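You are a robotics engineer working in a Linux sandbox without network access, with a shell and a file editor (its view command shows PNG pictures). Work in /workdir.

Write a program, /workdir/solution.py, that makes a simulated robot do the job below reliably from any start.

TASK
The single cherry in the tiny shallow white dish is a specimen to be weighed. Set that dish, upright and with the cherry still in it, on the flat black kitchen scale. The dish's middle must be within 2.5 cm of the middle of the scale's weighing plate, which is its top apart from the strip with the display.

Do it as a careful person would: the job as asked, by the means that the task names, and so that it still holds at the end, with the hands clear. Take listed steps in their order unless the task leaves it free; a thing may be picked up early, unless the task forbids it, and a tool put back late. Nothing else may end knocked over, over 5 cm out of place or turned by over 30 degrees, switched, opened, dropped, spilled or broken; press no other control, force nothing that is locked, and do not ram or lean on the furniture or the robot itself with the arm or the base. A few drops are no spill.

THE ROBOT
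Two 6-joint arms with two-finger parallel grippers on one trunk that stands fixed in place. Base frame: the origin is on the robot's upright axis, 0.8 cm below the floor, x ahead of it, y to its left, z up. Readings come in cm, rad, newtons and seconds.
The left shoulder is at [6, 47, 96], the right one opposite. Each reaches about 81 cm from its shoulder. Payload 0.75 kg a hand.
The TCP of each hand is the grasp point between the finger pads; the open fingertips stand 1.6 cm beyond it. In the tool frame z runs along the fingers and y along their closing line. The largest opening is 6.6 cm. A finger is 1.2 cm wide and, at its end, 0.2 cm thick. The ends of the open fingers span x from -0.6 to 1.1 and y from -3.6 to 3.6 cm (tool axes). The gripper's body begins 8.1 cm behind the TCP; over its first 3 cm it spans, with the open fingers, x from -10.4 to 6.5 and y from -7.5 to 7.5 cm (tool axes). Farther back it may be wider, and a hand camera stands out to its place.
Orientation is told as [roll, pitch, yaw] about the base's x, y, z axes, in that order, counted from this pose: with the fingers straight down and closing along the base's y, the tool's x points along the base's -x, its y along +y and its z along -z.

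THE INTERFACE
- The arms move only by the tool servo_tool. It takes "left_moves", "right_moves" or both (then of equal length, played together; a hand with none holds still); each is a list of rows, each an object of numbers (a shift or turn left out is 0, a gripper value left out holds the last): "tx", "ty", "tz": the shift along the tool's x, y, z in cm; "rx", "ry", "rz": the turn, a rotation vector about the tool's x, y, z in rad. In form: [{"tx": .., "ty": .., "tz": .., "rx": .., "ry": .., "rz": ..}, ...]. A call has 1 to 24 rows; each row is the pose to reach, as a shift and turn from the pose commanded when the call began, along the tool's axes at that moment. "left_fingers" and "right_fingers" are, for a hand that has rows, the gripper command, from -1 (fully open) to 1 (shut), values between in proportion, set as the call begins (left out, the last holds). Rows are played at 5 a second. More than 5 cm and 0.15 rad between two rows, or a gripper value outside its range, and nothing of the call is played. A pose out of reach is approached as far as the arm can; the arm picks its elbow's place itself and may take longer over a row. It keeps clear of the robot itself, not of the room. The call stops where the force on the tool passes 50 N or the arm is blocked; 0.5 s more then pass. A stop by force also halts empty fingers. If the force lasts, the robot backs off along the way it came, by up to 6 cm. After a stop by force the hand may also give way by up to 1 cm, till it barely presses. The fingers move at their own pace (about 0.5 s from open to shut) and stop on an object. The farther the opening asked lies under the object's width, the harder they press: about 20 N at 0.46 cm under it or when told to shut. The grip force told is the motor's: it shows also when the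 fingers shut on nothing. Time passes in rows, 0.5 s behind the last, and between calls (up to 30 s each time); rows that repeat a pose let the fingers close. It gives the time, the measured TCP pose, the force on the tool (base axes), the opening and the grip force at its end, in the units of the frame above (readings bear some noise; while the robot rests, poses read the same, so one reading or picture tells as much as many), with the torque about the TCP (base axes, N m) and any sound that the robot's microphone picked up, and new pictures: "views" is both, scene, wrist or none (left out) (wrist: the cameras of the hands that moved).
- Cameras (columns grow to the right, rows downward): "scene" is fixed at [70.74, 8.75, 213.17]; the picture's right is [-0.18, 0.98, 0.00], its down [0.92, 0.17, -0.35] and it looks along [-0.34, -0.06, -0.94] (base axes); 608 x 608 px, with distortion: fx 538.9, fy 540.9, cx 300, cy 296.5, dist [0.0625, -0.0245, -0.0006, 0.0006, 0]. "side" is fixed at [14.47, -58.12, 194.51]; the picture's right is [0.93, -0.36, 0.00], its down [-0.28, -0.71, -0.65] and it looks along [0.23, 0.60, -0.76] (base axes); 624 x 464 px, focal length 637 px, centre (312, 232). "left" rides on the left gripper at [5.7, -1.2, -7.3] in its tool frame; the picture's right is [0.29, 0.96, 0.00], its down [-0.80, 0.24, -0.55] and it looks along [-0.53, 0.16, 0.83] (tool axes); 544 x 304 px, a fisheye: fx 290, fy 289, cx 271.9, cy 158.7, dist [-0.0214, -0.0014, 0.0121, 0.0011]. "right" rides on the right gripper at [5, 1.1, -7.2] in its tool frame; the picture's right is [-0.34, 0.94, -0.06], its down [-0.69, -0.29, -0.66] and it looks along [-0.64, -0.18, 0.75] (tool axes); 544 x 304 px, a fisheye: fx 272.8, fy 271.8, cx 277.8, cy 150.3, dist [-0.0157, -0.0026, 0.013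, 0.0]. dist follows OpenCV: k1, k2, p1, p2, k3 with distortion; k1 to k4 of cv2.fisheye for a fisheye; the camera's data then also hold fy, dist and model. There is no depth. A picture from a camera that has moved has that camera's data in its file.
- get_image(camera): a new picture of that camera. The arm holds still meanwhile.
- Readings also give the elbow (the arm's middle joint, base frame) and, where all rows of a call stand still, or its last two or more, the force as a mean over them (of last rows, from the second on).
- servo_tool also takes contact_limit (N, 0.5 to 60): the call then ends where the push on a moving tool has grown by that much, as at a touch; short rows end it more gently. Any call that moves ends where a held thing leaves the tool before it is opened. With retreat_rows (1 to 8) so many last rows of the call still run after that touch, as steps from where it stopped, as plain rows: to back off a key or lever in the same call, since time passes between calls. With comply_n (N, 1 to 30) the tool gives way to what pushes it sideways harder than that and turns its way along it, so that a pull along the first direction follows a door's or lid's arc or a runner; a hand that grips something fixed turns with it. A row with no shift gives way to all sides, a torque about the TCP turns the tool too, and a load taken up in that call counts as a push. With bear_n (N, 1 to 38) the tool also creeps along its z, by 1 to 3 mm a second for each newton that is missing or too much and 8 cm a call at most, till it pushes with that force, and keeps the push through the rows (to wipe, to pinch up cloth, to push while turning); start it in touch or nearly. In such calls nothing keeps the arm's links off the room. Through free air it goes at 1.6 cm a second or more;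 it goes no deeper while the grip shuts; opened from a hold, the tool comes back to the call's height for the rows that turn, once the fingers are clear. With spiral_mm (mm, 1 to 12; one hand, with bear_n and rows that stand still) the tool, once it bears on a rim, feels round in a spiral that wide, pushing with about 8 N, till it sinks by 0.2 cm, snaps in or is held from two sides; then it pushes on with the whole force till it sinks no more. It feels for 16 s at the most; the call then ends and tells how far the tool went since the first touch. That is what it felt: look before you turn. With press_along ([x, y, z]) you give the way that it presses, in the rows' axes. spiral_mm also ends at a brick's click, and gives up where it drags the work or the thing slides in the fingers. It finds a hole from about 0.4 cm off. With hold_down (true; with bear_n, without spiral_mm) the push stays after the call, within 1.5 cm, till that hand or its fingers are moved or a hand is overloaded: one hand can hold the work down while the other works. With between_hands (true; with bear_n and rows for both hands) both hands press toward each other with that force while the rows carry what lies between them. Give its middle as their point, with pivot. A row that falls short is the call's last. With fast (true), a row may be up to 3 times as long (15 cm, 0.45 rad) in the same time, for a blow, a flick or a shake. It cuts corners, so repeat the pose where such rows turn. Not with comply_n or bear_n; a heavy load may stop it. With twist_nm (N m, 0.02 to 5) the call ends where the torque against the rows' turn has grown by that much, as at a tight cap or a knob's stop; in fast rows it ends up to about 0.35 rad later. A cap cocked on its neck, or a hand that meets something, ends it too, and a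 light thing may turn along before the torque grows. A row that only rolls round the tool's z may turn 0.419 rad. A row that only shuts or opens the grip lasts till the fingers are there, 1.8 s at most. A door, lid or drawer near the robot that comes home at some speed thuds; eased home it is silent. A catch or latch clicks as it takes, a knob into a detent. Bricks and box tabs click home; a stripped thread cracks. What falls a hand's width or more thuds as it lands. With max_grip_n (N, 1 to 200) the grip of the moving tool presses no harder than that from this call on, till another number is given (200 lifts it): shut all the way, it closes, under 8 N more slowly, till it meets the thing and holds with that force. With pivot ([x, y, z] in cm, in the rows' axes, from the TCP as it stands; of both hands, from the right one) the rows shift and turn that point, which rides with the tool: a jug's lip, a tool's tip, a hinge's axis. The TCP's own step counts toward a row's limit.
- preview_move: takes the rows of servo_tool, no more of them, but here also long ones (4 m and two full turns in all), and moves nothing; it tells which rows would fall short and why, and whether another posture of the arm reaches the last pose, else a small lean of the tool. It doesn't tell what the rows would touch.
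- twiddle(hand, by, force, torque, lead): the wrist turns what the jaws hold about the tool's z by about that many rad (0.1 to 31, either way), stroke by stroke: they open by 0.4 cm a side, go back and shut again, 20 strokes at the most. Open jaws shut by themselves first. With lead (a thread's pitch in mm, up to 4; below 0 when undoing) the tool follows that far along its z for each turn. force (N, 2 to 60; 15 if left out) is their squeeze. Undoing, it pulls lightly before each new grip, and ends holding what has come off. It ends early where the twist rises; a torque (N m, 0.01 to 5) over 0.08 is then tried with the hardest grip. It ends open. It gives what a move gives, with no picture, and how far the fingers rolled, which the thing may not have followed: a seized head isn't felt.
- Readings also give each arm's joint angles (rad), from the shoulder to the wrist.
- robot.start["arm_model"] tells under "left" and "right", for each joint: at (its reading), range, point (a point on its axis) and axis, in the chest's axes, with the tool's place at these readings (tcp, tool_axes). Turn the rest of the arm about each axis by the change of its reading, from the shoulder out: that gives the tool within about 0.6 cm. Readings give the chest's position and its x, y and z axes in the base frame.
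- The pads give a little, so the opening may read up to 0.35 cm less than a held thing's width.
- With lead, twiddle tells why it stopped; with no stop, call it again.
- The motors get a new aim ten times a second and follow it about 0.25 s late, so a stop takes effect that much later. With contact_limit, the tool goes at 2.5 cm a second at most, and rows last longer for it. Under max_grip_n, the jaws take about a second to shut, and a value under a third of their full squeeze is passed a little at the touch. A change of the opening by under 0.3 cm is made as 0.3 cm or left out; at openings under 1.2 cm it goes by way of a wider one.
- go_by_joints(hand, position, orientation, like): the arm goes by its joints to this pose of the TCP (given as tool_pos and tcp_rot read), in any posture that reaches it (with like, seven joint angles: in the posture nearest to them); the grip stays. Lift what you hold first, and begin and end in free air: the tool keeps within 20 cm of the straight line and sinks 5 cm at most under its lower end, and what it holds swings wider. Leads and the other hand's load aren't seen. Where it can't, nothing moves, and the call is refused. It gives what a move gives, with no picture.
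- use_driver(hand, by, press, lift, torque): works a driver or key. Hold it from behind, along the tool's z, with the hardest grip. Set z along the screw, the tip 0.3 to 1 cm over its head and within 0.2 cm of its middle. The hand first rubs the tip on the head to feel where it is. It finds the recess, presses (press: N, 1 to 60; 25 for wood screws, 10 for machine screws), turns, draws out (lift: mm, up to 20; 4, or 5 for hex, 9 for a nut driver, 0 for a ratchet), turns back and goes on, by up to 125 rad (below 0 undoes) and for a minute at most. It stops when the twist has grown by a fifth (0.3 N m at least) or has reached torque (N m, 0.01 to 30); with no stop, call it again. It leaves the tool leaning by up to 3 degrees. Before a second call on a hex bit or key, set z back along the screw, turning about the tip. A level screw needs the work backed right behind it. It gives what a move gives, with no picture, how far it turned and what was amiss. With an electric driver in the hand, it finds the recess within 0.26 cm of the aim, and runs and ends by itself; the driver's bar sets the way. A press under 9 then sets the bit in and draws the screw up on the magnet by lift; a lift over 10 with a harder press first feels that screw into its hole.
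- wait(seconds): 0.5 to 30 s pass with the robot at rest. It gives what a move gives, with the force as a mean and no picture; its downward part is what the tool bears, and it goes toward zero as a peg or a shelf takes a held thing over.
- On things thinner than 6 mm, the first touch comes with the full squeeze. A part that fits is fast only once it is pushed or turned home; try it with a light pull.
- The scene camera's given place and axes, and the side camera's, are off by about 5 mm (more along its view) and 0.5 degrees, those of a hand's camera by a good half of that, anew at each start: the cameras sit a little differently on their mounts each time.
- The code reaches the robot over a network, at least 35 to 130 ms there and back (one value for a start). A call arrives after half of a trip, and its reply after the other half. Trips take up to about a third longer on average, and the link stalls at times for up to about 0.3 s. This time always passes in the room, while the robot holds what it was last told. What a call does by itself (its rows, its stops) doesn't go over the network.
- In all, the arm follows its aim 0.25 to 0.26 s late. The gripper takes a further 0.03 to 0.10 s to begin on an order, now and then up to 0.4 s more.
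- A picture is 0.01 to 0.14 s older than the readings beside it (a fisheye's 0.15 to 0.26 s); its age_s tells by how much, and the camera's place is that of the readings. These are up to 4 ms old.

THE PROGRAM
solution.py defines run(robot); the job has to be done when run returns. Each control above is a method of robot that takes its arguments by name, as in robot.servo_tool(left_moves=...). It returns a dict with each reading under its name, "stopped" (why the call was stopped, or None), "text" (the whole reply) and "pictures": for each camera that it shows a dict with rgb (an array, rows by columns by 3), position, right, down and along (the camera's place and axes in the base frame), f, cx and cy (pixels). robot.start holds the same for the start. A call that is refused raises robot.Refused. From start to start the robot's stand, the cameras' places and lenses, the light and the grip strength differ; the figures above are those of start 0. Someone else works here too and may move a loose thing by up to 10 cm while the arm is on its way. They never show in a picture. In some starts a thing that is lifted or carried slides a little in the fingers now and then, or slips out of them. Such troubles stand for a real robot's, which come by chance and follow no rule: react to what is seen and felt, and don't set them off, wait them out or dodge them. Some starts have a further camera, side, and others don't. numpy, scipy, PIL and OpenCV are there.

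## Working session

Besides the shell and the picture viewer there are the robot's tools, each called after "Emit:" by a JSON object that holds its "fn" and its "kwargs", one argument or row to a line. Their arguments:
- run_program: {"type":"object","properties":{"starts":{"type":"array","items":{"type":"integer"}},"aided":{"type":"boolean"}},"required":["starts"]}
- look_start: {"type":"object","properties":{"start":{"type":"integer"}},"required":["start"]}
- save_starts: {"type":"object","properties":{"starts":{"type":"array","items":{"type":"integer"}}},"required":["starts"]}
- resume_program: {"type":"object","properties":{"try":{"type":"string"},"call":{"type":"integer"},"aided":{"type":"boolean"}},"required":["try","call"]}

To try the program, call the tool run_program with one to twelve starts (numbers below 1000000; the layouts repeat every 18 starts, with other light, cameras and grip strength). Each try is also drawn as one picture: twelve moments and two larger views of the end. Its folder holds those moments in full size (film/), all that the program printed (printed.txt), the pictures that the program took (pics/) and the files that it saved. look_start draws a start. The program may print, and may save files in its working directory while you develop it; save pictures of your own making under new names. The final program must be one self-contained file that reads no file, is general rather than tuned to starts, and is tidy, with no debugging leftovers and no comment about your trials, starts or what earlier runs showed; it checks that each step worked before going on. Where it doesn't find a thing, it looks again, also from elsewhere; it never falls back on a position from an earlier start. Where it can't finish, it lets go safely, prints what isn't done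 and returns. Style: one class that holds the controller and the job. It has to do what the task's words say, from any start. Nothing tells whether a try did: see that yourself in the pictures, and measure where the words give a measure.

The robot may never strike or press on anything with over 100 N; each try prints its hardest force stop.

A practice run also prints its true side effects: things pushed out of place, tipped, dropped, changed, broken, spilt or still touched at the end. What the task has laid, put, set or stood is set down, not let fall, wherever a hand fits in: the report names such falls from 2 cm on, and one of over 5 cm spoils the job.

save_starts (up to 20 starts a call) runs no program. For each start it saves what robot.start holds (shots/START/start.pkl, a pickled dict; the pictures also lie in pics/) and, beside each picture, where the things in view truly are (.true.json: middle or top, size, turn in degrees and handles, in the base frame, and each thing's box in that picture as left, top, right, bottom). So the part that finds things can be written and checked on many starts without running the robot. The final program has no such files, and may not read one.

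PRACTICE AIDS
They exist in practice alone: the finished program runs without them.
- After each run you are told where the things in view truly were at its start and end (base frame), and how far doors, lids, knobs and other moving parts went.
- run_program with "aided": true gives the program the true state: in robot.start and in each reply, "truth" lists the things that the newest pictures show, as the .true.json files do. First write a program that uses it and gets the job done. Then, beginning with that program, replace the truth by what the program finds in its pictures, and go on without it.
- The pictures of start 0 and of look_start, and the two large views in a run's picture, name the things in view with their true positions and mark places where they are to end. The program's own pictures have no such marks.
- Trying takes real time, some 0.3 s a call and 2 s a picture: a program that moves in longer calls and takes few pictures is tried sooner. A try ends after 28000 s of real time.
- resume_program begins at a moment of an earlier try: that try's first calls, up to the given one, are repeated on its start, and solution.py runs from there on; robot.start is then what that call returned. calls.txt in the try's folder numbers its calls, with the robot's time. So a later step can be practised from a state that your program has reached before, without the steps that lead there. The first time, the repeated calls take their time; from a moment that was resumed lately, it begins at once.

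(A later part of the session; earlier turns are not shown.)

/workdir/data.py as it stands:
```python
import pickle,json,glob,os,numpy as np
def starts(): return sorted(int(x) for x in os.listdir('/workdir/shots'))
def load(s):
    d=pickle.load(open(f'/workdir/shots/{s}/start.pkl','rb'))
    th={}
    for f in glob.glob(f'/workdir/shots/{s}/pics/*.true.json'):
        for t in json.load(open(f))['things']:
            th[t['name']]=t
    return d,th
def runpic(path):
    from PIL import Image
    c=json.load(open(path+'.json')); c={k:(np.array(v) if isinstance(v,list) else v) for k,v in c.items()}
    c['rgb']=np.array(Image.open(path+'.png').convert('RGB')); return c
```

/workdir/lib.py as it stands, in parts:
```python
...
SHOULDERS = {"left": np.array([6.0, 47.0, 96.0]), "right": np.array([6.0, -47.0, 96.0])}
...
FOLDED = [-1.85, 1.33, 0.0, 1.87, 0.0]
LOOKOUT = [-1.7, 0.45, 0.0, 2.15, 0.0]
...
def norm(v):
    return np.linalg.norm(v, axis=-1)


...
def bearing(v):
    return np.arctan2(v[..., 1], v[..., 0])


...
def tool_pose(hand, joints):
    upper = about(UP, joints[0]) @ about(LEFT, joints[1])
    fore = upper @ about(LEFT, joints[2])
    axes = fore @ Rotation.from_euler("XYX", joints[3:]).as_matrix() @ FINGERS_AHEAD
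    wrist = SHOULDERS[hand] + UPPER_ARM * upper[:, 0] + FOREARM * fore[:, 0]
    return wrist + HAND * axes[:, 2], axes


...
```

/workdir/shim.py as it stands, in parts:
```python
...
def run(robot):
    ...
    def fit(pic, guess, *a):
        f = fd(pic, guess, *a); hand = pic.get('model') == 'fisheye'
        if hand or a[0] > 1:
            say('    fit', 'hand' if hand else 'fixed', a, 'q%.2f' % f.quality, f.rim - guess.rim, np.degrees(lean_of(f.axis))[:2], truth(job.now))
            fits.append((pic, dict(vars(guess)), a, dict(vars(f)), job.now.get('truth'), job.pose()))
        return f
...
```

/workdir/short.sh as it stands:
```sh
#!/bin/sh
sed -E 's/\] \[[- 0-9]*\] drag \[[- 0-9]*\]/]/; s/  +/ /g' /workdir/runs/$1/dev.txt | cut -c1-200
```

Emit:
{"fn": "run_program", "kwargs": {
  "starts": [18,19,20,21,22,23,24,25,26,27,28,29],
  "aided": true
}}

```text
start 18: the program ran to its end; ended at 57 s after 29 calls; force stops 0; side effects: none; picture: runs/009_start18/film.png
truly, at the start (base frame, cm): salt dish middle [41.9, -13.9, 108.2], turned 32.0 degrees; kitchen scale pan top [53.9, -1.5, 108.9], turned -180.0 degrees; strawberry middle [40.2, -37.5, 110.2], turned 13.0 degrees; strawberry middle [42.7, -37.8, 108.9], turned -77.0 degrees; strawberry middle [40.3, -34.8, 109.1], turned 13.0 degrees; dessert bowl middle [42.9, -35.2, 110.1], turned 123.0 degrees; strawberry middle [45.1, -37.8, 109.9], turned -123.0 degrees; strawberry middle [43.1, -35.3, 109.7], turned 102.0 degrees; strawberry middle [40.7, -32.2, 110.3], turned 64.0 degrees; strawberry middle [45.5, -35.5, 108.9], turned -77.0 degrees; strawberry middle [43.0, -32.6, 109.0], turned 152.0 degrees; strawberry middle [45.6, -33.0, 109.8], turned 106.0 degrees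; russet apple middle [53.4, -54.3, 110.4], turned 160.0 degrees; half baguette middle [55.6, -48.7, 121.1]; glass fruit bowl middle [57.8, -54.3, 112.9], turned 59.0 degrees; strawberry middle [53.2, -30.2, 109.8], turned -3.0 degrees
truly, at the end (base frame, cm): salt dish middle [54.1, -1.4, 110.1], turned 63.0 degrees; kitchen scale pan top [53.9, -1.5, 108.9], turned -180.0 degrees; strawberry middle [40.7, -32.2, 110.3], turned 64.0 degrees; strawberry middle [40.3, -34.8, 109.1], turned 13.0 degrees; strawberry middle [40.2, -37.5, 110.2], turned 13.0 degrees; dessert bowl middle [42.9, -35.2, 110.1], turned 123.0 degrees; strawberry middle [43.0, -32.6, 109.0], turned 152.0 degrees; strawberry middle [43.1, -35.3, 109.7], turned 102.0 degrees; strawberry middle [42.7, -37.8, 108.9], turned -77.0 degrees; strawberry middle [45.6, -33.0, 109.8], turned 106.0 degrees; strawberry middle [45.1, -37.8, 109.9], turned -123.0 degrees; strawberry middle [45.5, -35.5, 108.9], turned -77.0 degrees; strawberry middle [53.2, -30.2, 109.8], turned -3.0 degrees; strawberry middle [54.1, -27.8, 109.0], turned -90.0 degrees; strawberry middle [55.5, -31.5, 109.1], turned 87.0 degrees; strawberry middle [55.4, -25.5, 109.5], turned 59.0 degrees
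truly, parts that move: kitchen scale tare button slides from 0 (shut) to 2 (open) mm: -0 at the start, -0 to -0 on the way, -0 at the end; sideboard cutlery drawer slides from 0 (shut) to 318 (open) mm: 0 at the start, 0 to 0 on the way, 0 at the end
Done: the dish stands 0.2 cm from the middle of the plate.

start 19: the program ran to its end; ended at 55 s after 30 calls; force stops 0; side effects: none; picture: runs/009_start19/film.png
truly, at the start (base frame, cm): salt dish middle [53.3, 63.2, 103.1], turned 125.0 degrees; kitchen scale pan top [40.6, 74.2, 103.8], turned -87.0 degrees; kitchen scale tare button middle [30.3, 67.9, 103.9], slid to -0.0 (shut 0.0, open 0.2)
truly, at the end (base frame, cm): salt dish middle [40.1, 75.6, 105.0], turned 146.0 degrees; kitchen scale pan top [40.6, 74.2, 103.8], turned -87.0 degrees; kitchen scale tare button middle [30.3, 67.9, 103.9], slid to -0.0 (shut 0.0, open 0.2); cherry middle [39.3, 75.2, 105.3], turned -58.0 degrees; kitchen scale middle [38.8, 74.1, 102.9], turned -87.0 degrees; postcard middle [31.3, 87.0, 102.0], turned 3.0 degrees; postcard middle [31.8, 95.6, 107.8], turned 3.0 degrees; postcard middle [31.8, 96.8, 107.8], turned 3.0 degrees; strawberry middle [59.5, 76.9, 104.4], turned 135.0 degrees; postcard middle [31.7, 98.0, 107.8], turned 3.0 degrees; strawberry middle [61.3, 75.0, 103.9], turned -14.0 degrees; postcard rack middle [31.8, 96.8, 105.9], turned -87.0 degrees; strawberry middle [63.4, 73.7, 104.7], turned 73.0 degrees
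truly, parts that move: kitchen scale tare button slides from 0 (shut) to 2 (open) mm: -0 at the start, -0 to -0 on the way, -0 at the end
Done: the dish stands 1.4 cm from the middle of the plate.

start 20: the program ran to its end; ended at 54 s after 29 calls; force stops 0; side effects: none; picture: runs/009_start20/film.png
truly, at the start (base frame, cm): salt dish middle [53.3, 2.5, 103.5], turned 78.0 degrees; kitchen scale pan top [52.8, 19.3, 104.1], turned -134.0 degrees; kitchen scale tare button middle [41.2, 22.6, 104.3], slid to -0.0 (shut 0.0, open 0.2); postcard middle [55.9, 34.9, 102.3], turned -44.0 degrees; postcard middle [62.6, 40.4, 108.1], turned -44.0 degrees; postcard middle [63.4, 41.2, 108.1], turned -44.0 degrees; postcard middle [64.3, 42.1, 108.1], turned -44.0 degrees; postcard rack middle [63.5, 41.3, 106.3], turned -134.0 degrees; kitchen scale middle [51.5, 20.6, 103.2], turned -134.0 degrees; seed booklet cover middle [70.5, 45.8, 108.8], turned to 0.0 degrees (shut 0.0, open 175.0); seed booklet middle [71.0, 45.5, 108.8], turned -134.0 degrees; receipt book cover middle [72.5, 43.9, 109.4], turned to -0.0 degrees (shut 0.0, open 175.0); receipt book middle [72.9, 43.6, 109.5], turned -134.0 degrees
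truly, at the end (base frame, cm): salt dish middle [53.4, 19.3, 105.3], turned 94.0 degrees; kitchen scale pan top [52.8, 19.3, 104.1], turned -134.0 degrees; kitchen scale tare button middle [41.2, 22.6, 104.3], slid to -0.0 (shut 0.0, open 0.2); cherry middle [52.3, 20.0, 105.7], turned -114.0 degrees; kitchen scale middle [51.5, 20.6, 103.2], turned -134.0 degrees; postcard middle [55.9, 34.9, 102.3], turned -44.0 degrees; postcard middle [62.6, 40.4, 108.1], turned -44.0 degrees; postcard middle [63.4, 41.2, 108.1], turned -44.0 degrees
truly, parts that move: kitchen scale tare button slides from 0 (shut) to 2 (open) mm: -0 at the start, -0 to -0 on the way, -0 at the end; seed booklet cover turns from 0 (shut) to 175 (open) degrees: 0 at the start, 0 to 0 on the way, 0 at the end; receipt book cover turns from 0 (shut) to 175 (open) degrees: -0 at the start, -0 to -0 on the way, -0 at the end
Done: the dish stands 0.6 cm from the middle of the plate.

start 21: the program ran to its end; ended at 57 s after 33 calls; force stops 0; side effects: none; picture: runs/009_start21/film.png
truly, at the start (base frame, cm): salt dish middle [55.7, 42.7, 103.7], turned 121.0 degrees; kitchen scale pan top [44.0, 54.6, 104.4], turned -91.0 degrees; kitchen scale tare button middle [33.2, 49.2, 104.5], slid to -0.0 (shut 0.0, open 0.2); kitchen scale middle [42.1, 54.6, 103.4], turned -91.0 degrees; cherry middle [55.7, 42.7, 104.0], turned -91.0 degrees; postcard middle [35.7, 68.1, 102.5], turned -1.0 degrees; postcard middle [36.9, 76.6, 108.3], turned -1.0 degrees
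truly, at the end (base frame, cm): salt dish middle [44.3, 54.4, 105.5], turned 126.0 degrees; kitchen scale pan top [44.0, 54.6, 104.4], turned -91.0 degrees; kitchen scale tare button middle [33.2, 49.2, 104.5], slid to -0.0 (shut 0.0, open 0.2); cherry middle [43.7, 54.7, 105.8], turned 23.0 degrees; kitchen scale middle [42.1, 54.6, 103.4], turned -91.0 degrees; postcard middle [35.7, 68.1, 102.5], turned -1.0 degrees; postcard middle [36.9, 76.6, 108.3], turned -1.0 degrees; postcard middle [36.9, 77.8, 108.3], turned -1.0 degrees; postcard middle [36.9, 79.1, 108.3], turned -1.0 degrees; postcard rack middle [36.9, 77.9, 106.5], turned -91.0 degrees
truly, parts that move: kitchen scale tare button slides from 0 (shut) to 2 (open) mm: -0 at the start, -0 to -0 on the way, -0 at the end; sideboard cutlery drawer slides from 0 (shut) to 308 (open) mm: 0 at the start, 0 to 0 on the way, 0 at the end
Done: the dish stands 0.5 cm from the middle of the plate.

start 22: the program ran to its end; ended at 58 s after 30 calls; force stops 0; side effects: none; picture: runs/009_start22/film.png
truly, at the start (base frame, cm): salt dish middle [55.9, 4.5, 104.2], turned 79.0 degrees; kitchen scale pan top [55.2, 21.1, 104.9], turned -133.0 degrees; kitchen scale tare button middle [43.6, 24.3, 105.0], slid to -0.0 (shut 0.0, open 0.2); postcard middle [58.2, 36.7, 103.1], turned -43.0 degrees; postcard middle [64.7, 42.2, 108.8], turned -43.0 degrees; kitchen scale middle [53.9, 22.4, 104.0], turned -133.0 degrees; postcard middle [65.6, 43.1, 108.8], turned -43.0 degrees; postcard middle [66.4, 44.0, 108.8], turned -43.0 degrees; postcard rack middle [65.6, 43.1, 107.0], turned -133.0 degrees; seed booklet cover middle [72.6, 47.7, 109.5], turned to 0.0 degrees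 (shut 0.0, open 175.0); seed booklet middle [73.0, 47.4, 109.5], turned -133.0 degrees; receipt book cover middle [74.6, 45.8, 110.1], turned to -0.0 degrees (shut 0.0, open 175.0)
truly, at the end (base frame, cm): salt dish middle [55.6, 21.2, 106.1], turned 99.0 degrees; kitchen scale pan top [55.2, 21.1, 104.9], turned -133.0 degrees; kitchen scale tare button middle [43.6, 24.3, 105.0], slid to -0.0 (shut 0.0, open 0.2); kitchen scale middle [53.9, 22.4, 104.0], turned -133.0 degrees; cherry middle [55.4, 22.5, 106.4], turned -107.0 degrees; postcard middle [58.2, 36.7, 103.1], turned -43.0 degrees
truly, parts that move: kitchen scale tare button slides from 0 (shut) to 2 (open) mm: -0 at the start, -0 to -0 on the way, -0 at the end; seed booklet cover turns from 0 (shut) to 175 (open) degrees: 0 at the start, 0 to 0 on the way, 0 at the end; receipt book cover turns from 0 (shut) to 175 (open) degrees: -0 at the start, -0 to -0 on the way, -0 at the end; sideboard cutlery drawer slides from 0 (shut) to 308 (open) mm: 0 at the start, 0 to 0 on the way, 0 at the end
Done: the dish stands 0.3 cm from the middle of the plate.

start 23: the program ran to its end; ended at 61 s after 32 calls; force stops 0; side effects: none; picture: runs/009_start23/film.png
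truly, at the start (base frame, cm): salt dish middle [46.4, 66.0, 107.0], turned 119.0 degrees; kitchen scale pan top [34.8, 78.5, 107.7], turned -93.0 degrees; kitchen scale tare button middle [23.6, 73.2, 107.8], slid to -0.0 (shut 0.0, open 0.2); kitchen scale middle [32.9, 78.6, 106.7], turned -93.0 degrees; postcard middle [26.7, 92.5, 105.8], turned -3.0 degrees; postcard middle [28.2, 101.1, 111.7], turned -3.0 degrees; cherry middle [46.4, 66.0, 107.3], turned -93.0 degrees; postcard middle [28.2, 102.4, 111.7], turned -3.0 degrees; postcard rack middle [28.2, 102.4, 109.8], turned -93.0 degrees; postcard middle [28.3, 103.7, 111.7], turned -3.0 degrees; strawberry middle [54.9, 78.5, 108.2], turned 134.0 degrees; seed booklet cover middle [30.6, 110.7, 112.4], turned to 0.0 degrees (shut 0.0, open 175.0); seed booklet middle [31.1, 110.7, 112.4], turned -93.0 degrees; receipt book cover middle [33.4, 110.5, 113.0], turned to -0.0 degrees (shut 0.0, open 175.0); strawberry middle [56.7, 76.6, 107.8], turned -15.0 degrees; strawberry middle [56.2, 80.6, 107.7], turned 4.0 degrees
truly, at the end (base frame, cm): salt dish middle [34.6, 78.8, 108.9], turned 132.0 degrees; kitchen scale pan top [34.8, 78.5, 107.7], turned -93.0 degrees; kitchen scale tare button middle [23.6, 73.2, 107.8], slid to -0.0 (shut 0.0, open 0.2); cherry middle [34.6, 78.6, 109.2], turned -75.0 degrees; kitchen scale middle [32.9, 78.6, 106.7], turned -93.0 degrees; strawberry middle [54.9, 78.5, 108.2], turned 134.0 degrees; postcard middle [26.7, 92.5, 105.8], turned -3.0 degrees; strawberry middle [56.7, 76.6, 107.8], turned -15.0 degrees; strawberry middle [58.9, 75.1, 108.5], turned 72.0 degrees; strawberry middle [56.2, 80.6, 107.7], turned 4.0 degrees; dessert bowl middle [58.4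, 78.8, 108.9], turned 142.0 degrees; strawberry middle [64.4, 63.9, 109.1], turned 151.0 degrees; strawberry middle [58.4, 78.6, 107.7], turned 69.0 degrees; strawberry middle [60.6, 77.0, 107.9], turned 162.0 degrees; strawberry middle [64.9, 66.2, 107.8], turned -121.0 degrees; strawberry middle [58.1, 82.6, 108.5], turned -150.0 degrees
truly, parts that move: kitchen scale tare button slides from 0 (shut) to 2 (open) mm: -0 at the start, -0 to -0 on the way, -0 at the end; seed booklet cover turns from 0 (shut) to 175 (open) degrees: 0 at the start, 0 to 0 on the way, 0 at the end; receipt book cover turns from 0 (shut) to 175 (open) degrees: -0 at the start, -0 to -0 on the way, -0 at the end
Done: the dish stands 0.2 cm from the middle of the plate.

start 24: the program ran to its end; ended at 125 s after 57 calls; force stops 0; side effects: none; picture: runs/009_start24/film.png
truly, at the start (base frame, cm): salt dish middle [62.7, -4.6, 96.9], turned 78.0 degrees; kitchen scale pan top [62.2, 11.0, 97.6], turned -134.0 degrees; kitchen scale tare button middle [51.3, 14.1, 97.7], slid to -0.0 (shut 0.0, open 0.2); kitchen scale middle [60.9, 12.2, 96.7], turned -134.0 degrees; cherry middle [62.7, -4.6, 97.3], turned -134.0 degrees
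truly, at the end (base frame, cm): salt dish middle [62.0, 11.2, 98.7], turned 125.0 degrees; kitchen scale pan top [62.2, 11.0, 97.6], turned -134.0 degrees; kitchen scale tare button middle [51.3, 14.1, 97.7], slid to -0.0 (shut 0.0, open 0.2)
truly, parts that move: kitchen scale tare button slides from 0 (shut) to 2 (open) mm: -0 at the start, -0 to -0 on the way, -0 at the end; sideboard cutlery drawer slides from 0 (shut) to 289 (open) mm: 0 at the start, 0 to 0 on the way, 0 at the end
Done: the dish stands 0.3 cm from the middle of the plate.

start 25: the program ran to its end; ended at 60 s after 30 calls; force stops 0; side effects: none; picture: runs/009_start25/film.png
truly, at the start (base frame, cm): salt dish middle [37.9, -13.5, 95.7], turned 26.0 degrees; kitchen scale pan top [49.9, -3.6, 96.3], turned 174.0 degrees; cherry middle [37.9, -13.5, 96.0], turned 174.0 degrees; strawberry middle [35.1, -29.7, 97.6], turned 58.0 degrees; strawberry middle [37.2, -30.3, 96.5], turned 145.0 degrees; strawberry middle [34.5, -32.0, 96.5], turned 7.0 degrees; strawberry middle [39.4, -30.9, 97.2], turned 100.0 degrees; dessert bowl middle [36.8, -32.7, 97.4], turned 117.0 degrees; strawberry middle [37.0, -32.7, 97.1], turned 96.0 degrees; strawberry middle [46.9, -22.8, 96.9], turned 76.0 degrees; strawberry middle [34.2, -34.4, 97.5], turned 7.0 degrees; strawberry middle [46.4, -25.2, 96.4], turned -74.0 degrees; strawberry middle [46.3, -27.5, 97.2], turned 14.0 degrees; strawberry middle [39.1, -33.2, 96.4], turned -83.0 degrees; kitchen scale tare button middle [45.7, 6.8, 96.4], slid to -0.0 (shut 0.0, open 0.2); strawberry middle [36.4, -35.0, 96.4], turned -83.0 degrees
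truly, at the end (base frame, cm): salt dish middle [50.2, -3.5, 97.4], turned 23.0 degrees; kitchen scale pan top [49.9, -3.6, 96.3], turned 174.0 degrees; strawberry middle [35.1, -29.7, 97.6], turned 58.0 degrees; strawberry middle [34.2, -34.4, 97.5], turned 7.0 degrees; strawberry middle [34.5, -32.0, 96.5], turned 7.0 degrees; dessert bowl middle [36.8, -32.7, 97.4], turned 117.0 degrees; strawberry middle [37.0, -32.7, 97.1], turned 96.0 degrees; strawberry middle [37.2, -30.3, 96.5], turned 145.0 degrees; strawberry middle [36.4, -35.0, 96.4], turned -83.0 degrees; strawberry middle [38.5, -35.2, 97.3], turned -129.0 degrees; strawberry middle [39.4, -30.9, 97.2], turned 100.0 degrees; strawberry middle [39.1, -33.2, 96.4], turned -83.0 degrees; half baguette middle [46.9, -46.0, 107.2]; strawberry middle [46.3, -27.5, 97.2], turned 14.0 degrees; strawberry middle [46.4, -25.2, 96.4], turned -74.0 degrees; half baguette middle [48.5, -49.4, 111.4]
truly, parts that move: kitchen scale tare button slides from 0 (shut) to 2 (open) mm: -0 at the start, -0 to -0 on the way, -0 at the end
Done: the dish stands 0.4 cm from the middle of the plate.

start 26: the program ran to its end; ended at 59 s after 31 calls; force stops 0; side effects: none; picture: runs/009_start26/film.png
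truly, at the start (base frame, cm): salt dish middle [43.2, 4.5, 108.1], turned 27.0 degrees; kitchen scale pan top [56.4, 15.9, 108.8], turned 175.0 degrees; postcard middle [41.3, -62.6, 106.9], turned -115.0 degrees; russet apple middle [51.3, -37.1, 110.4], turned 156.0 degrees; half baguette middle [55.8, -39.3, 120.9]; glass fruit bowl middle [55.8, -37.5, 112.8], turned 54.0 degrees; russet apple middle [57.6, -41.3, 110.5], turned 85.0 degrees; half baguette middle [54.1, -31.7, 121.2]; kitchen scale tare button middle [51.5, 27.5, 108.9], slid to -0.0 (shut 0.0, open 0.2); half baguette middle [56.0, -35.5, 125.9]; strawberry middle [39.6, -19.1, 110.1], turned 8.0 degrees; strawberry middle [42.0, -19.6, 108.9], turned -82.0 degrees; strawberry middle [44.4, -19.8, 109.8], turned -128.0 degrees; russet apple middle [58.3, -33.8, 110.6], turned -148.0 degrees; meringue middle [41.1, -75.9, 109.0], turned 47.0 degrees; sideboard linen drawer middle [42.7, -62.6, 90.1], slid to 5.31 (shut 0.0, open 32.1)
truly, at the end (base frame, cm): salt dish middle [56.6, 15.8, 110.0], turned 14.0 degrees; kitchen scale pan top [56.4, 15.9, 108.8], turned 175.0 degrees; postcard middle [41.3, -62.6, 106.9], turned -115.0 degrees; russet apple middle [51.3, -37.1, 110.4], turned 156.0 degrees; half baguette middle [55.8, -39.3, 120.9]; half baguette middle [54.1, -31.7, 121.2]; glass fruit bowl middle [55.8, -37.5, 112.8], turned 54.0 degrees; half baguette middle [56.0, -35.5, 125.9]; kitchen scale tare button middle [51.5, 27.5, 108.9], slid to -0.0 (shut 0.0, open 0.2); russet apple middle [57.6, -41.3, 110.5], turned 85.0 degrees; strawberry middle [39.6, -19.1, 110.1], turned 8.0 degrees; strawberry middle [42.0, -19.6, 108.9], turned -82.0 degrees; strawberry middle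 [44.4, -19.8, 109.8], turned -128.0 degrees; meringue middle [41.1, -75.9, 109.0], turned 47.0 degrees; russet apple middle [58.3, -33.8, 110.6], turned -148.0 degrees; strawberry middle [39.9, -16.4, 109.0], turned 9.0 degrees
truly, parts that move: kitchen scale tare button slides from 0 (shut) to 2 (open) mm: -0 at the start, -0 to -0 on the way, -0 at the end; sideboard linen drawer slides from 0 (shut) to 321 (open) mm: 53.1 at the start, 53.1 to 53.1 on the way, 53.1 at the end
Done: the dish stands 0.2 cm from the middle of the plate.

start 27: the program ran to its end; ended at 56 s after 31 calls; force stops 0; side effects: none; picture: runs/009_start27/film.png
truly, at the start (base frame, cm): salt dish middle [52.8, 45.7, 94.1], turned 123.0 degrees; kitchen scale pan top [41.8, 56.1, 94.7], turned -89.0 degrees; kitchen scale tare button middle [32.3, 50.8, 94.8], slid to -0.0 (shut 0.0, open 0.2); kitchen scale middle [40.1, 56.1, 93.9], turned -89.0 degrees; cherry middle [52.8, 45.7, 94.4], turned -89.0 degrees; postcard middle [33.9, 68.0, 93.1], turned 1.0 degrees
truly, at the end (base frame, cm): salt dish middle [42.2, 56.4, 95.8], turned 134.0 degrees; kitchen scale pan top [41.8, 56.1, 94.7], turned -89.0 degrees; kitchen scale tare button middle [32.3, 50.8, 94.8], slid to -0.0 (shut 0.0, open 0.2); cherry middle [42.6, 56.4, 96.1], turned -87.0 degrees; kitchen scale middle [40.1, 56.1, 93.9], turned -89.0 degrees; postcard middle [33.9, 68.0, 93.1], turned 1.0 degrees; postcard middle [34.7, 75.7, 98.3], turned 1.0 degrees; postcard middle [34.7, 76.8, 98.3], turned 1.0 degrees; postcard middle [34.6, 77.9, 98.3], turned 1.0 degrees; postcard rack middle [34.7, 76.8, 96.6], turned -89.0 degrees; strawberry middle [60.4, 57.3, 95.2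], turned 140.0 degrees
truly, parts that move: kitchen scale tare button slides from 0 (shut) to 2 (open) mm: -0 at the start, -0 to -0 on the way, -0 at the end; sideboard cutlery drawer slides from 0 (shut) to 278 (open) mm: 26 at the start, 26 to 26 on the way, 26 at the end
Done: the dish stands 0.5 cm from the middle of the plate.

start 28: the program ran to its end; ended at 56 s after 29 calls; force stops 0; side effects: none; picture: runs/009_start28/film.png
truly, at the start (base frame, cm): salt dish middle [54.3, 0.6, 107.8], turned 76.0 degrees; kitchen scale pan top [54.6, 17.9, 108.5], turned -136.0 degrees; kitchen scale tare button middle [42.7, 21.9, 108.6], slid to -0.0 (shut 0.0, open 0.2); postcard middle [58.5, 33.9, 106.6], turned -46.0 degrees; postcard middle [65.6, 39.2, 112.6], turned -46.0 degrees; kitchen scale middle [53.2, 19.3, 107.5], turned -136.0 degrees; postcard middle [66.5, 40.1, 112.6], turned -46.0 degrees; postcard rack middle [66.5, 40.1, 110.7], turned -136.0 degrees; postcard middle [67.4, 41.0, 112.6], turned -46.0 degrees; seed booklet cover middle [74.1, 44.5, 113.3], turned to 0.0 degrees (shut 0.0, open 175.0); seed booklet middle [74.5, 44.2, 113.3], turned -136.0 degrees
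truly, at the end (base frame, cm): salt dish middle [54.8, 17.8, 109.7], turned 112.0 degrees; kitchen scale pan top [54.6, 17.9, 108.5], turned -136.0 degrees; kitchen scale tare button middle [42.7, 21.9, 108.6], slid to -0.0 (shut 0.0, open 0.2); kitchen scale middle [53.2, 19.3, 107.5], turned -136.0 degrees; cherry middle [54.5, 18.5, 110.1], turned -86.0 degrees; postcard middle [58.5, 33.9, 106.6], turned -46.0 degrees
truly, parts that move: kitchen scale tare button slides from 0 (shut) to 2 (open) mm: -0 at the start, -0 to -0 on the way, -0 at the end; seed booklet cover turns from 0 (shut) to 175 (open) degrees: 0 at the start, 0 to 0 on the way, 0 at the end
Done: the dish stands 0.3 cm from the middle of the plate.

start 29: the program ran to its end; ended at 56 s after 30 calls; force stops 0; side effects: none; picture: runs/009_start29/film.png
truly, at the start (base frame, cm): salt dish middle [58.9, 4.5, 108.5], turned 80.0 degrees; kitchen scale pan top [57.8, 21.8, 109.2], turned -132.0 degrees; kitchen scale tare button middle [45.7, 24.9, 109.3], slid to -0.0 (shut 0.0, open 0.2); postcard middle [60.5, 38.0, 107.3], turned -42.0 degrees; kitchen scale middle [56.4, 23.1, 108.3], turned -132.0 degrees; postcard middle [67.3, 43.9, 113.3], turned -42.0 degrees; postcard middle [68.1, 44.8, 113.3], turned -42.0 degrees; postcard rack middle [68.1, 44.9, 111.4], turned -132.0 degrees; postcard middle [69.0, 45.8, 113.3], turned -42.0 degrees
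truly, at the end (base frame, cm): salt dish middle [58.0, 22.0, 110.4], turned 107.0 degrees; kitchen scale pan top [57.8, 21.8, 109.2], turned -132.0 degrees; kitchen scale tare button middle [45.7, 24.9, 109.3], slid to -0.0 (shut 0.0, open 0.2); kitchen scale middle [56.4, 23.1, 108.3], turned -132.0 degrees; cherry middle [58.1, 22.6, 110.8], turned -104.0 degrees; postcard middle [60.5, 38.0, 107.3], turned -42.0 degrees
truly, parts that move: kitchen scale tare button slides from 0 (shut) to 2 (open) mm: -0 at the start, -0 to -0 on the way, -0 at the end; sideboard cutlery drawer slides from 0 (shut) to 320 (open) mm: 41.5 at the start, 41.5 to 41.5 on the way, 41.5 at the end
Done: the dish stands 0.2 cm from the middle of the plate.
```

```bash
cd /workdir && ./short.sh 009_start19 | sed -n '/^take/,$p'; for s in 18 20 21 22 23 24 25 26 27 28 29; do echo -n "$s: "; grep "fit hand" runs/009_start$s/dev.txt | sed -E 's/.*q([0-9.]+) \[([^]]*)\].*/\1 \2/' | awk '{printf "q%s/%.1f ", $1, sqrt($2*$2+$3*$3+$4*$4)}'; echo; done
```

```text
take
 t25.6 l 10 [ 52.78 58.93 106.64] err [0.14 0.02 0.11] F4 o 2.35 
 fit hand (2.02, np.float64(2.02), np.float64(0.13)) q0.75 [-0.22 0.19 0.1 ] [ 0.44 -0.57] 
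 cal [-0.82 -0.83 2.16] [-4.09 -4.2 0.73]
 t27.6 l 2 [ 52.29 59.14 106.36] err [-0.09 0.07 -0.23] F22 o 2.35 
 fit hand (2.02, np.float64(2.02), np.float64(0.13)) q0.76 [-0.11 -0.01 -0.09] [-0.08 0.19] 
 cal [-0.72 -0.83 2.24] [-4.13 -4.39 0.69]
 t30.1 l 5 [ 53.84 60.73 103.31] err [-0.06 0.08 0.2 ] F9 o 2.35 cherry [53.2, 63.3, 103.5] 
 fit hand (1.0, np.float64(1.0), np.int64(0)) q0.68 [-0.03 0.01 0.11] [ 0. -0.02] 
 cal [-0.69 -0.85 2.12] [-4.13 -4.38 0.7 ]
 t32.4 l 3 [ 53.84 60.79 103.17] err [ 0. 0.06 -0.14] F10 o 0.35 dish [53.1, 63.4, 103.3] 3 cherry [52.3, 63.3, 103.6] 
 fit hand (1.8, np.float64(1.3), np.float64(0.12)) q0.51 [-0.1 0.15 0.09] [ 2.8 -0.62] 
carry
 t35.3 l 6 [ 53.81 60.53 106.6 ] err [-0.13 -0.11 -0.21] F23 o 0.35 dish [53.0, 63.2, 106.5] 1 cherry [52.1, 63.2, 106.9] 
 fit hand (1.8, np.float64(1.3), np.float64(0.12)) q0.52 [ 0.02 0.01 -0. ] [-0.15 0.65] 
 t39.9 l 15 [ 42.26 72.28 106.63] err [ 0.09 -0.04 -0.19] F20 o 0.35 dish [40.4, 74.9, 106.8] 1 cherry [39.6, 74.6, 107.2] 
 fit hand (1.8, np.float64(1.3), np.float64(0.12)) q0.48 [0.01 0.02 0.02] [0.35 0.5 ] 
 fit fixed (3.5, 6, 0) q0.42 [-0.76 0.77 -1.48] [0.35 0.5 ] 
 t43.4 l 3 [ 42.2 72.31 105.6 ] err [ 0.03 0.01 -0.12] F19 o 0.35 dish [40.3, 74.9, 105.7] 0 cherry [39.6, 74.6, 106.1] 
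 fit hand (1.8, np.float64(1.3), np.float64(0.12)) q0.50 [-0. 0.01 -0.01] [-0.17 0.36] 
set_down
 t45.4 l 2 [ 42.2 72.27 105.18] err [ 0. -0.04 0.08] F15 o 0.35 dish [40.4, 74.9, 105.3] 0 cherry [39.6, 74.6, 105.6] 
 t46.5 l 2 [ 42.27 72.4 104.91] err [0.07 0.09 0.31] F15 o 0.34 dish [40.4, 75.0, 105.0] 1 cherry [39.6, 74.7, 105.4] 
 t47.7 l 2 [ 42.31 72.49 104.89] err [0.11 0.18 0.79] F21 o 0.35 dish [40.5, 75.1, 105.1] 1 cherry [39.7, 74.8, 105.4] 
withdraw
 t49.0 l 3 [ 42.27 72.48 104.71] err [-0.04 -0.01 -0.18] F2 o 1.96 dish [40.1, 75.7, 105.0] 1 cherry [39.3, 75.2, 105.4] 
 t51.0 l 6 [ 41.69 71.44 108.44] err [-0.03 -0.07 -0.11] F10 o 1.95 dish [40.1, 75.6, 105.0] 0 cherry [39.3, 75.2, 105.3] 
 t52.9 l 6 [ 39.58 67.77 117.25] err [-0.01 0. -0.05] F11 o 1.95 
 t55.0 l 7 [ 26. 56.25 120.72] err [ 0.06 0.01 -0.09] F11 o 1.95 
survey
 scene plate [ 39.58 74.05 104.8 ] dish [ 39.05 75.33 107.17] r3.34 [-0.79 -0.65 0. ] 
18: q0.86/1.5 q0.86/0.2 q0.82/0.1 q0.68/0.9 q0.76/0.1 q0.81/0.2 q0.83/0.0 
20: q0.85/1.7 q0.81/0.8 q0.78/0.0 q0.58/0.3 q0.58/0.4 q0.58/0.1 q0.63/1.2 q0.64/0.6 
21: q0.84/1.2 q0.73/0.5 q0.76/0.1 q0.69/0.1 q0.62/0.2 q0.57/0.2 q0.59/0.0 q0.57/0.0 
22: q0.85/1.3 q0.80/0.3 q0.59/0.2 q0.59/0.6 q0.55/0.0 q0.55/0.0 q0.58/0.0 
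23: q0.86/1.1 q0.79/0.3 q0.79/0.0 q0.68/0.2 q0.62/0.4 q0.62/0.1 q0.60/0.0 q0.61/0.0 
24: q0.85/1.4 q0.84/0.3 q0.84/0.0 q0.80/0.2 q0.57/0.3 q0.62/0.0 q0.57/0.3 q0.56/0.1 q0.63/1.6 q0.64/0.3 q0.54/0.0 q0.50/0.2 q0.49/0.1 q0.57/0.1 q0.57/0.0 
25: q0.83/1.2 q0.78/0.5 q0.78/0.1 q0.66/0.2 q0.59/0.6 q0.59/0.1 q0.58/0.0 q0.58/0.1 
26: q0.85/1.5 q0.69/0.4 q0.69/0.0 q0.63/0.1 q0.54/0.5 q0.54/0.1 q0.48/0.4 q0.48/0.1 
27: q0.86/1.7 q0.82/0.3 q0.69/0.1 q0.65/0.3 q0.62/0.0 q0.63/0.1 q0.62/0.0 
28: q0.84/0.8 q0.76/0.2 q0.57/0.2 q0.58/0.4 q0.59/0.1 q0.58/1.6 q0.57/0.1 
29: q0.71/1.2 q0.80/0.4 q0.80/0.1 q0.77/0.2 q0.78/0.3 q0.67/0.4 q0.82/0.4 q0.81/0.1 
```

```bash
cd /workdir && sed -i "s/'hand' if hand else 'fixed', a,/'hand' if hand else 'fixed', '%.1f' % a[0],/" shim.py; for s in 20 28 18; do ./short.sh 009_start$s | sed -E 's/\([^q]*q/q/' | sed -n '/^take/,/^withdraw/p' | tail -n +6; done
```

```text
 fit hand q0.78 [-0.01 0.01 0.03] [-0.1 0.08] 
 cal [-0.68 0.96 1.09] [-1.16 -1.44 0.27]
 t29.8 l 5 [ 50.81 1.13 103.91] err [-0.1 0.02 -0.07] F27 o 2.41 
 fit hand q0.58 [-0.22 -0.11 0.07] [0.01 0.11] 
 cal [-0.46 1.07 1.01] [-1.23 -1.5 0.31]
 t32.0 l 3 [ 50.85 1.04 103.94] err [ 0.04 -0.09 0.03] F18 o 0.49 dish [53.2, 2.3, 103.7] 5 cherry [53.0, 2.3, 104.0] 
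 fit hand q0.58 [-0.28 -0.25 0.21] [ 1.23 -4.69] 
carry
 t34.8 l 6 [ 51.05 1.28 107.22] err [-0.06 -0. -0.28] F34 o 0.49 dish [53.3, 2.5, 106.7] 0 cherry [54.3, 2.9, 107.1] 
 fit hand q0.58 [ 0.04 -0.07 -0.05] [0.72 0.52] 
 t39.3 l 15 [ 51.52 17.15 107.22] err [ 0.17 -0.06 -0.32] F23 o 0.32 dish [53.4, 19.3, 105.5] 3 cherry [52.2, 19.8, 105.8] 
 fit hand q0.63 [ 0.55 0.06 -1.04] [-0.91 -3.34] 
 fit fixed q0.73 [-0.3 -0.07 -0.24] [-0.91 -3.34] dish [53.3, 19.3, 105.5] 3
 t42.9 l 3 [ 51. 17.34 107.76] err [-0.16 0.1 0.18] F21 o 0.19 dish [52.9, 19.5, 105.4] 1 cherry [51.8, 20.1, 105.8] 
 fit hand q0.64 [ 0.2 0.05 -0.52] [0.11 0.51] 
set_down
 t45.0 l 2 [ 51.21 17.21 107.61] err [ 0.21 -0.13 0.35] F19 o 0.17 dish [53.2, 19.3, 105.3] 0 cherry [52.1, 19.9, 105.7] 
 t46.1 l 2 [ 51.33 17.15 107.59] err [ 0.33 -0.19 0.83] F23 o 0.17 dish [53.4, 19.2, 105.3] 0 cherry [52.3, 19.9, 105.7] 
withdraw
 fit hand q0.57 [-0.06 0.16 0.09] [0. 0.01] 
 cal [ 0.5 0.35 -0.01] [ 0.48 -0.61 -0.54]
 t31.1 l 3 [ 51.57 -0.34 108.74] err [ 0. -0.11 0.12] F14 o 0.59 dish [54.2, 0.9, 108.0] 5 cherry [53.7, 2.3, 108.3] 
 fit hand q0.58 [-0.18 0.32 0.17] [-3.36 -3.49] cherry [53.6, 2.3, 108.3] 
carry
 t34.0 l 6 [ 51.17 0.09 112.05] err [ 0.03 0.13 -0.21] F32 o 0.59 dish [53.7, 1.3, 111.2] 0 cherry [53.2, 2.8, 111.6] 
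 fit hand q0.59 [ 0.06 -0.02 0.02] [0.62 0.59] dish [53.7, 1.3, 111.3] 0
 t38.4 l 14 [ 53.36 15.48 111.94] err [ 0.03 -0.03 -0.31] F27 o 0.35 dish [55.4, 18.2, 109.8] 2 cherry [55.1, 18.9, 110.2] 
 fit hand q0.58 [ 0.75 0.16 -1.37] [ 1.5 -0.56] 
 fit fixed q0.68 [-0.1 -0.11 0.6 ] [ 1.5 -0.56] 
 t42.2 l 3 [ 52.53 15.36 112.15] err [-0.07 0. -0.48] F10 o 0.31 dish [54.6, 18.1, 109.8] 1 cherry [54.3, 18.8, 110.1] 
 t43.4 l 2 [ 52.47 15.23 112.56] err [-0.13 -0.13 -0.07] F9 o 0.31 dish [54.5, 17.9, 110.2] 1 cherry [54.2, 18.6, 110.5] 
 fit hand q0.57 [-0.03 0.06 -0.08] [ 0.01 -1.16] 
set_down
 t45.5 l 2 [ 52.49 15.15 112.39] err [ 0.02 -0.08 0.33] F17 o 0.31 dish [54.6, 17.8, 110.0] 2 cherry [54.3, 18.5, 110.4] 
 t46.6 l 2 [ 52.64 15.17 112.11] err [ 0.17 -0.06 0.55] F25 o 0.31 dish [54.8, 17.9, 109.8] 3 cherry [54.4, 18.5, 110.2] 
 t47.8 l 2 [ 52.76 15.1 112.07] err [ 0.29 -0.13 1.01] F23 o 0.27 dish [54.9, 17.8, 109.9] 4 cherry [54.5, 18.5, 110.3] 
withdraw
 fit hand q0.82 [-0.06 -0.04 0.13] [-0.01 0. ] 
 cal [-0.94 1.3 0.1 ] [ 2.17 -2.45 -1.1 ]
 t31.0 r 3 [ 41.2 -12.62 108.74] err [0.13 0.06 0.14] F10 o 0.55 dish [42.7, -13.7, 108.4] 5 cherry [43.8, -14.5, 108.9] 
 fit hand q0.68 [0.84 0.19 0.15] [ 0.91 -3.77] 
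carry
 t33.8 r 6 [ 40.48 -12.82 111.86] err [ 0.15 0.01 -0.56] F9 o 0.55 dish [42.0, -14.0, 111.4] 2 cherry [43.2, -14.8, 111.8] 
 t35.1 r 2 [ 40.31 -12.74 112.29] err [-0.02 0.09 -0.13] F8 o 0.55 dish [41.9, -13.9, 111.8] 2 cherry [43.0, -14.7, 112.2] 
 fit hand q0.76 [ 0.05 -0. -0.06] [0.38 1.85] dish [41.9, -14.0, 111.9] 2 cherry [43.0, -14.8, 112.2] 
 t39.7 r 15 [ 52.06 -1.27 112.75] err [ 0.05 -0.01 0.36] F32 o 0.55 dish [54.1, -2.1, 112.2] 2 cherry [55.4, -2.6, 112.6] 
 fit hand q0.81 [ 0.13 0.06 -0.08] [-0.57 0.84] 
 fit fixed q0.79 [-0.14 -0.66 -0.17] [-0.57 0.83] 
 t43.4 r 4 [ 52. -0.51 111.27] err [ 0.01 0.13 -0.06] F35 o 0.52 dish [54.0, -1.3, 110.8] 3 cherry [55.3, -1.8, 111.2] 
 fit hand q0.83 [ 0.03 0.03 -0.01] [-0.29 0.48] 
set_down
 t45.3 r 2 [ 51.99 -0.49 110.76] err [-0.01 0.02 -0.01] F34 o 0.52 dish [54.0, -1.3, 110.2] 3 cherry [55.3, -1.8, 110.7] 
 t46.5 r 2 [ 51.95 -0.53 110.77] err [-0.05 -0.02 0.5 ] F32 o 0.52 dish [54.0, -1.3, 110.3] 4 
 t47.7 r 2 [ 51.95 -0.58 110.78] err [-0.05 -0.07 1.01] F27 o 0.52 dish [53.9, -1.3, 110.3] 5 cherry [55.2, -1.8, 110.8] 
withdraw
```

```bash
cd /workdir && python3 -c "
from data import *; from part1 import *
np.set_printoptions(precision=2,suppress=True)
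d,th=load(0)
for h in ('left','right'):
    m=d['arm_model'][h]
    print([j['range'] for j in m['joints']] if 'joints' in m else m.keys())
for s in range(18):
    d,th=load(s); D=np.array(th['salt dish']['centre']); P=np.array(th['kitchen scale pan']['top'])
    print(s,D,P,[(h,round(np.degrees(bearing((D+P)/2-SHOULDERS[h]))),round(norm(((D+P)/2-SHOULDERS[h])[:2]))) for h in SHOULDERS])
print(d['text'][:1500])
"
```

```text
dict_keys(['at', 'range', 'point', 'axis', 'slides', 'tcp', 'tool_axes'])
dict_keys(['at', 'range', 'point', 'axis', 'slides', 'tcp', 'tool_axes'])
0 [ 41.9 -13.9 108.2] [ 53.9  -1.5 108.9] [('left', -53, 69), ('right', 43, 57)]
1 [ 53.3  63.2 103.1] [ 40.6  74.2 103.8] [('left', 28, 46), ('right', 71, 123)]
2 [ 53.3   2.5 103.5] [ 52.8  19.3 104.1] [('left', -37, 59), ('right', 51, 75)]
3 [ 55.7  42.7 103.7] [ 44.   54.6 104.4] [('left', 2, 44), ('right', 65, 105)]
4 [ 55.9   4.5 104.2] [ 55.2  21.1 104.9] [('left', -35, 60), ('right', 50, 78)]
5 [ 46.4  66.  107. ] [ 34.8  78.5 107.7] [('left', 36, 43), ('right', 74, 124)]
6 [62.7 -4.6 96.9] [62.2 11.  97.6] [('left', -38, 71), ('right', 42, 76)]
7 [ 37.9 -13.5  95.7] [49.9 -3.6 96.3] [('left', -56, 67), ('right', 45, 54)]
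8 [ 43.2   4.5 108.1] [ 56.4  15.9 108.8] [('left', -40, 57), ('right', 53, 72)]
9 [52.8 45.7 94.1] [41.8 56.1 94.7] [('left', 5, 41), ('right', 67, 106)]
10 [ 54.3   0.6 107.8] [ 54.6  17.9 108.5] [('left', -38, 61), ('right', 49, 74)]
11 [ 58.9   4.5 108.5] [ 57.8  21.8 109.2] [('left', -33, 62), ('right', 49, 80)]
12 [ 52.    0.5 105.8] [ 51.8  17.5 106.5] [('left', -40, 60), ('right', 51, 72)]
13 [ 62.3  -7.  108.2] [ 61.5  10.5 108.9] [('left', -39, 72), ('right', 41, 74)]
14 [ 43.6  -3.3 107.9] [ 56.7   8.1 108.6] [('left', -45, 63), ('right', 48, 66)]
15 [ 42.8 -10.4 104.9] [ 55.5   0.4 105.5] [('left', -50, 68), ('right', 44, 60)]
16 [ 44.8   5.3 108.3] [ 58.2  16.8 109. ] [('left', -38, 58), ('right', 52, 74)]
17 [ 41.4 -17.  108.3] [ 52.9  -3.8 109. ] [('left', -54, 71), ('right', 42, 55)]
clock: 0.0
left_tool_pos: [29.99, 47.03, 115.75]
left_tcp_rot: [-0.002, 0.007, 0.0]
left_force: [0.3, -0.3, 1.0]
left_wrist_torque: [0.02, 0.01, -0.01]
left_opening: 6.6
left_grasp_force: 0.2
left_joint angles: [-0.003, -0.339, 0.0, 1.588, 0.002, 1.899, -0.003]
left_elbow: [1.71, 46.99, 126.3]
right_tool_pos: [30.0, -46.98, 115.82]
right_tcp_rot: [0.002, 0.006, -0.002]
right_force: [0.4, 0.4, 0.1]
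right_wrist_torque: [0.02, 0.01, 0.02]
right_opening: 6.6
right_grasp_force: 0.1
right_joint angles: [0.0, -0.339, 0.0, 1.587, 0.002, 1.901, 0.002]
right_elbow: [1.71, -47.01, 126.29]
chest position: [0.0, 0.0, 96.0]
chest axes: [[1.0, 0.0, 0.0], [0.0, 1.0, 0.0], [0.0, 0.0, 1.0]]
```

```bash
cd /workdir && python3 -c "
from data import *; from part1 import *
np.set_printoptions(precision=2,suppress=True)
d,th=load(0)
for h in ('left','right'):
    m=d['arm_model'][h]
    print(np.array(m['range']).T); print(np.array(m['axis']).T)
for q in (FOLDED,LOOKOUT,[-1.7,0.45,0,1.75,3.0],[-1.6,0.6,0,2.15,0],[-1.6,0.9,0,2.15,0]):
    p,a=tool_pose('left',np.r_[0,q]); print(q,p,p+a@[5.7,-1.2,-7.3],a@[-.53,.16,.83])
from PIL import Image
S=Image.new('RGB',(544*2,304*2))
for i,s in enumerate((1,3,9,5)): S.paste(Image.fromarray(load(s)[0]['pictures']['left']['rgb']),(544*(i%2),304*(i//2)))
S.save('pics/sheet.png')
"
```

```text
[[-3.05 -1.82  0.    0.03 -3.05 -1.83 -3.05]
 [ 3.05  1.22  0.    3.11  3.05  2.2   3.05]]
[[ 0.    0.    0.    0.   -0.95  0.    0.01]
 [ 0.    1.    0.    1.    0.    1.   -0.  ]
 [-1.    0.    0.    0.   -0.31  0.    1.  ]]
[[-3.05 -1.82  0.    0.03 -3.05 -1.83 -3.05]
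 [ 3.05  1.22  0.    3.11  3.05  2.2   3.05]]
[[ 0.    0.    0.    0.    0.95  0.   -0.01]
 [ 0.    1.    0.    1.   -0.    1.   -0.  ]
 [ 1.    0.    0.    0.    0.32 -0.   -1.  ]]
[-1.85, 1.33, 0.0, 1.87, 0.0] [ 27.98  47.   120.81] [ 20.82  45.8  126.69] [ 0.7   0.16 -0.69]
[-1.7, 0.45, 0.0, 2.15, 0.0] [ 23.94  47.   139.15] [ 14.94  45.8  141.32] [ 0.93  0.16 -0.32]
[-1.7, 0.45, 0, 1.75, 3.0] [ 29.05  47.   145.22] [ 25.27  48.99 153.52] [ 0.49 -0.23 -0.84]
[-1.6, 0.6, 0, 2.15, 0] [ 29.48  47.   133.58] [ 21.29  45.8  137.91] [ 0.82  0.16 -0.54]
[-1.6, 0.9, 0, 2.15, 0] [ 30.46  47.   126.06] [ 23.92  45.8  132.62] [ 0.63  0.16 -0.76]
```

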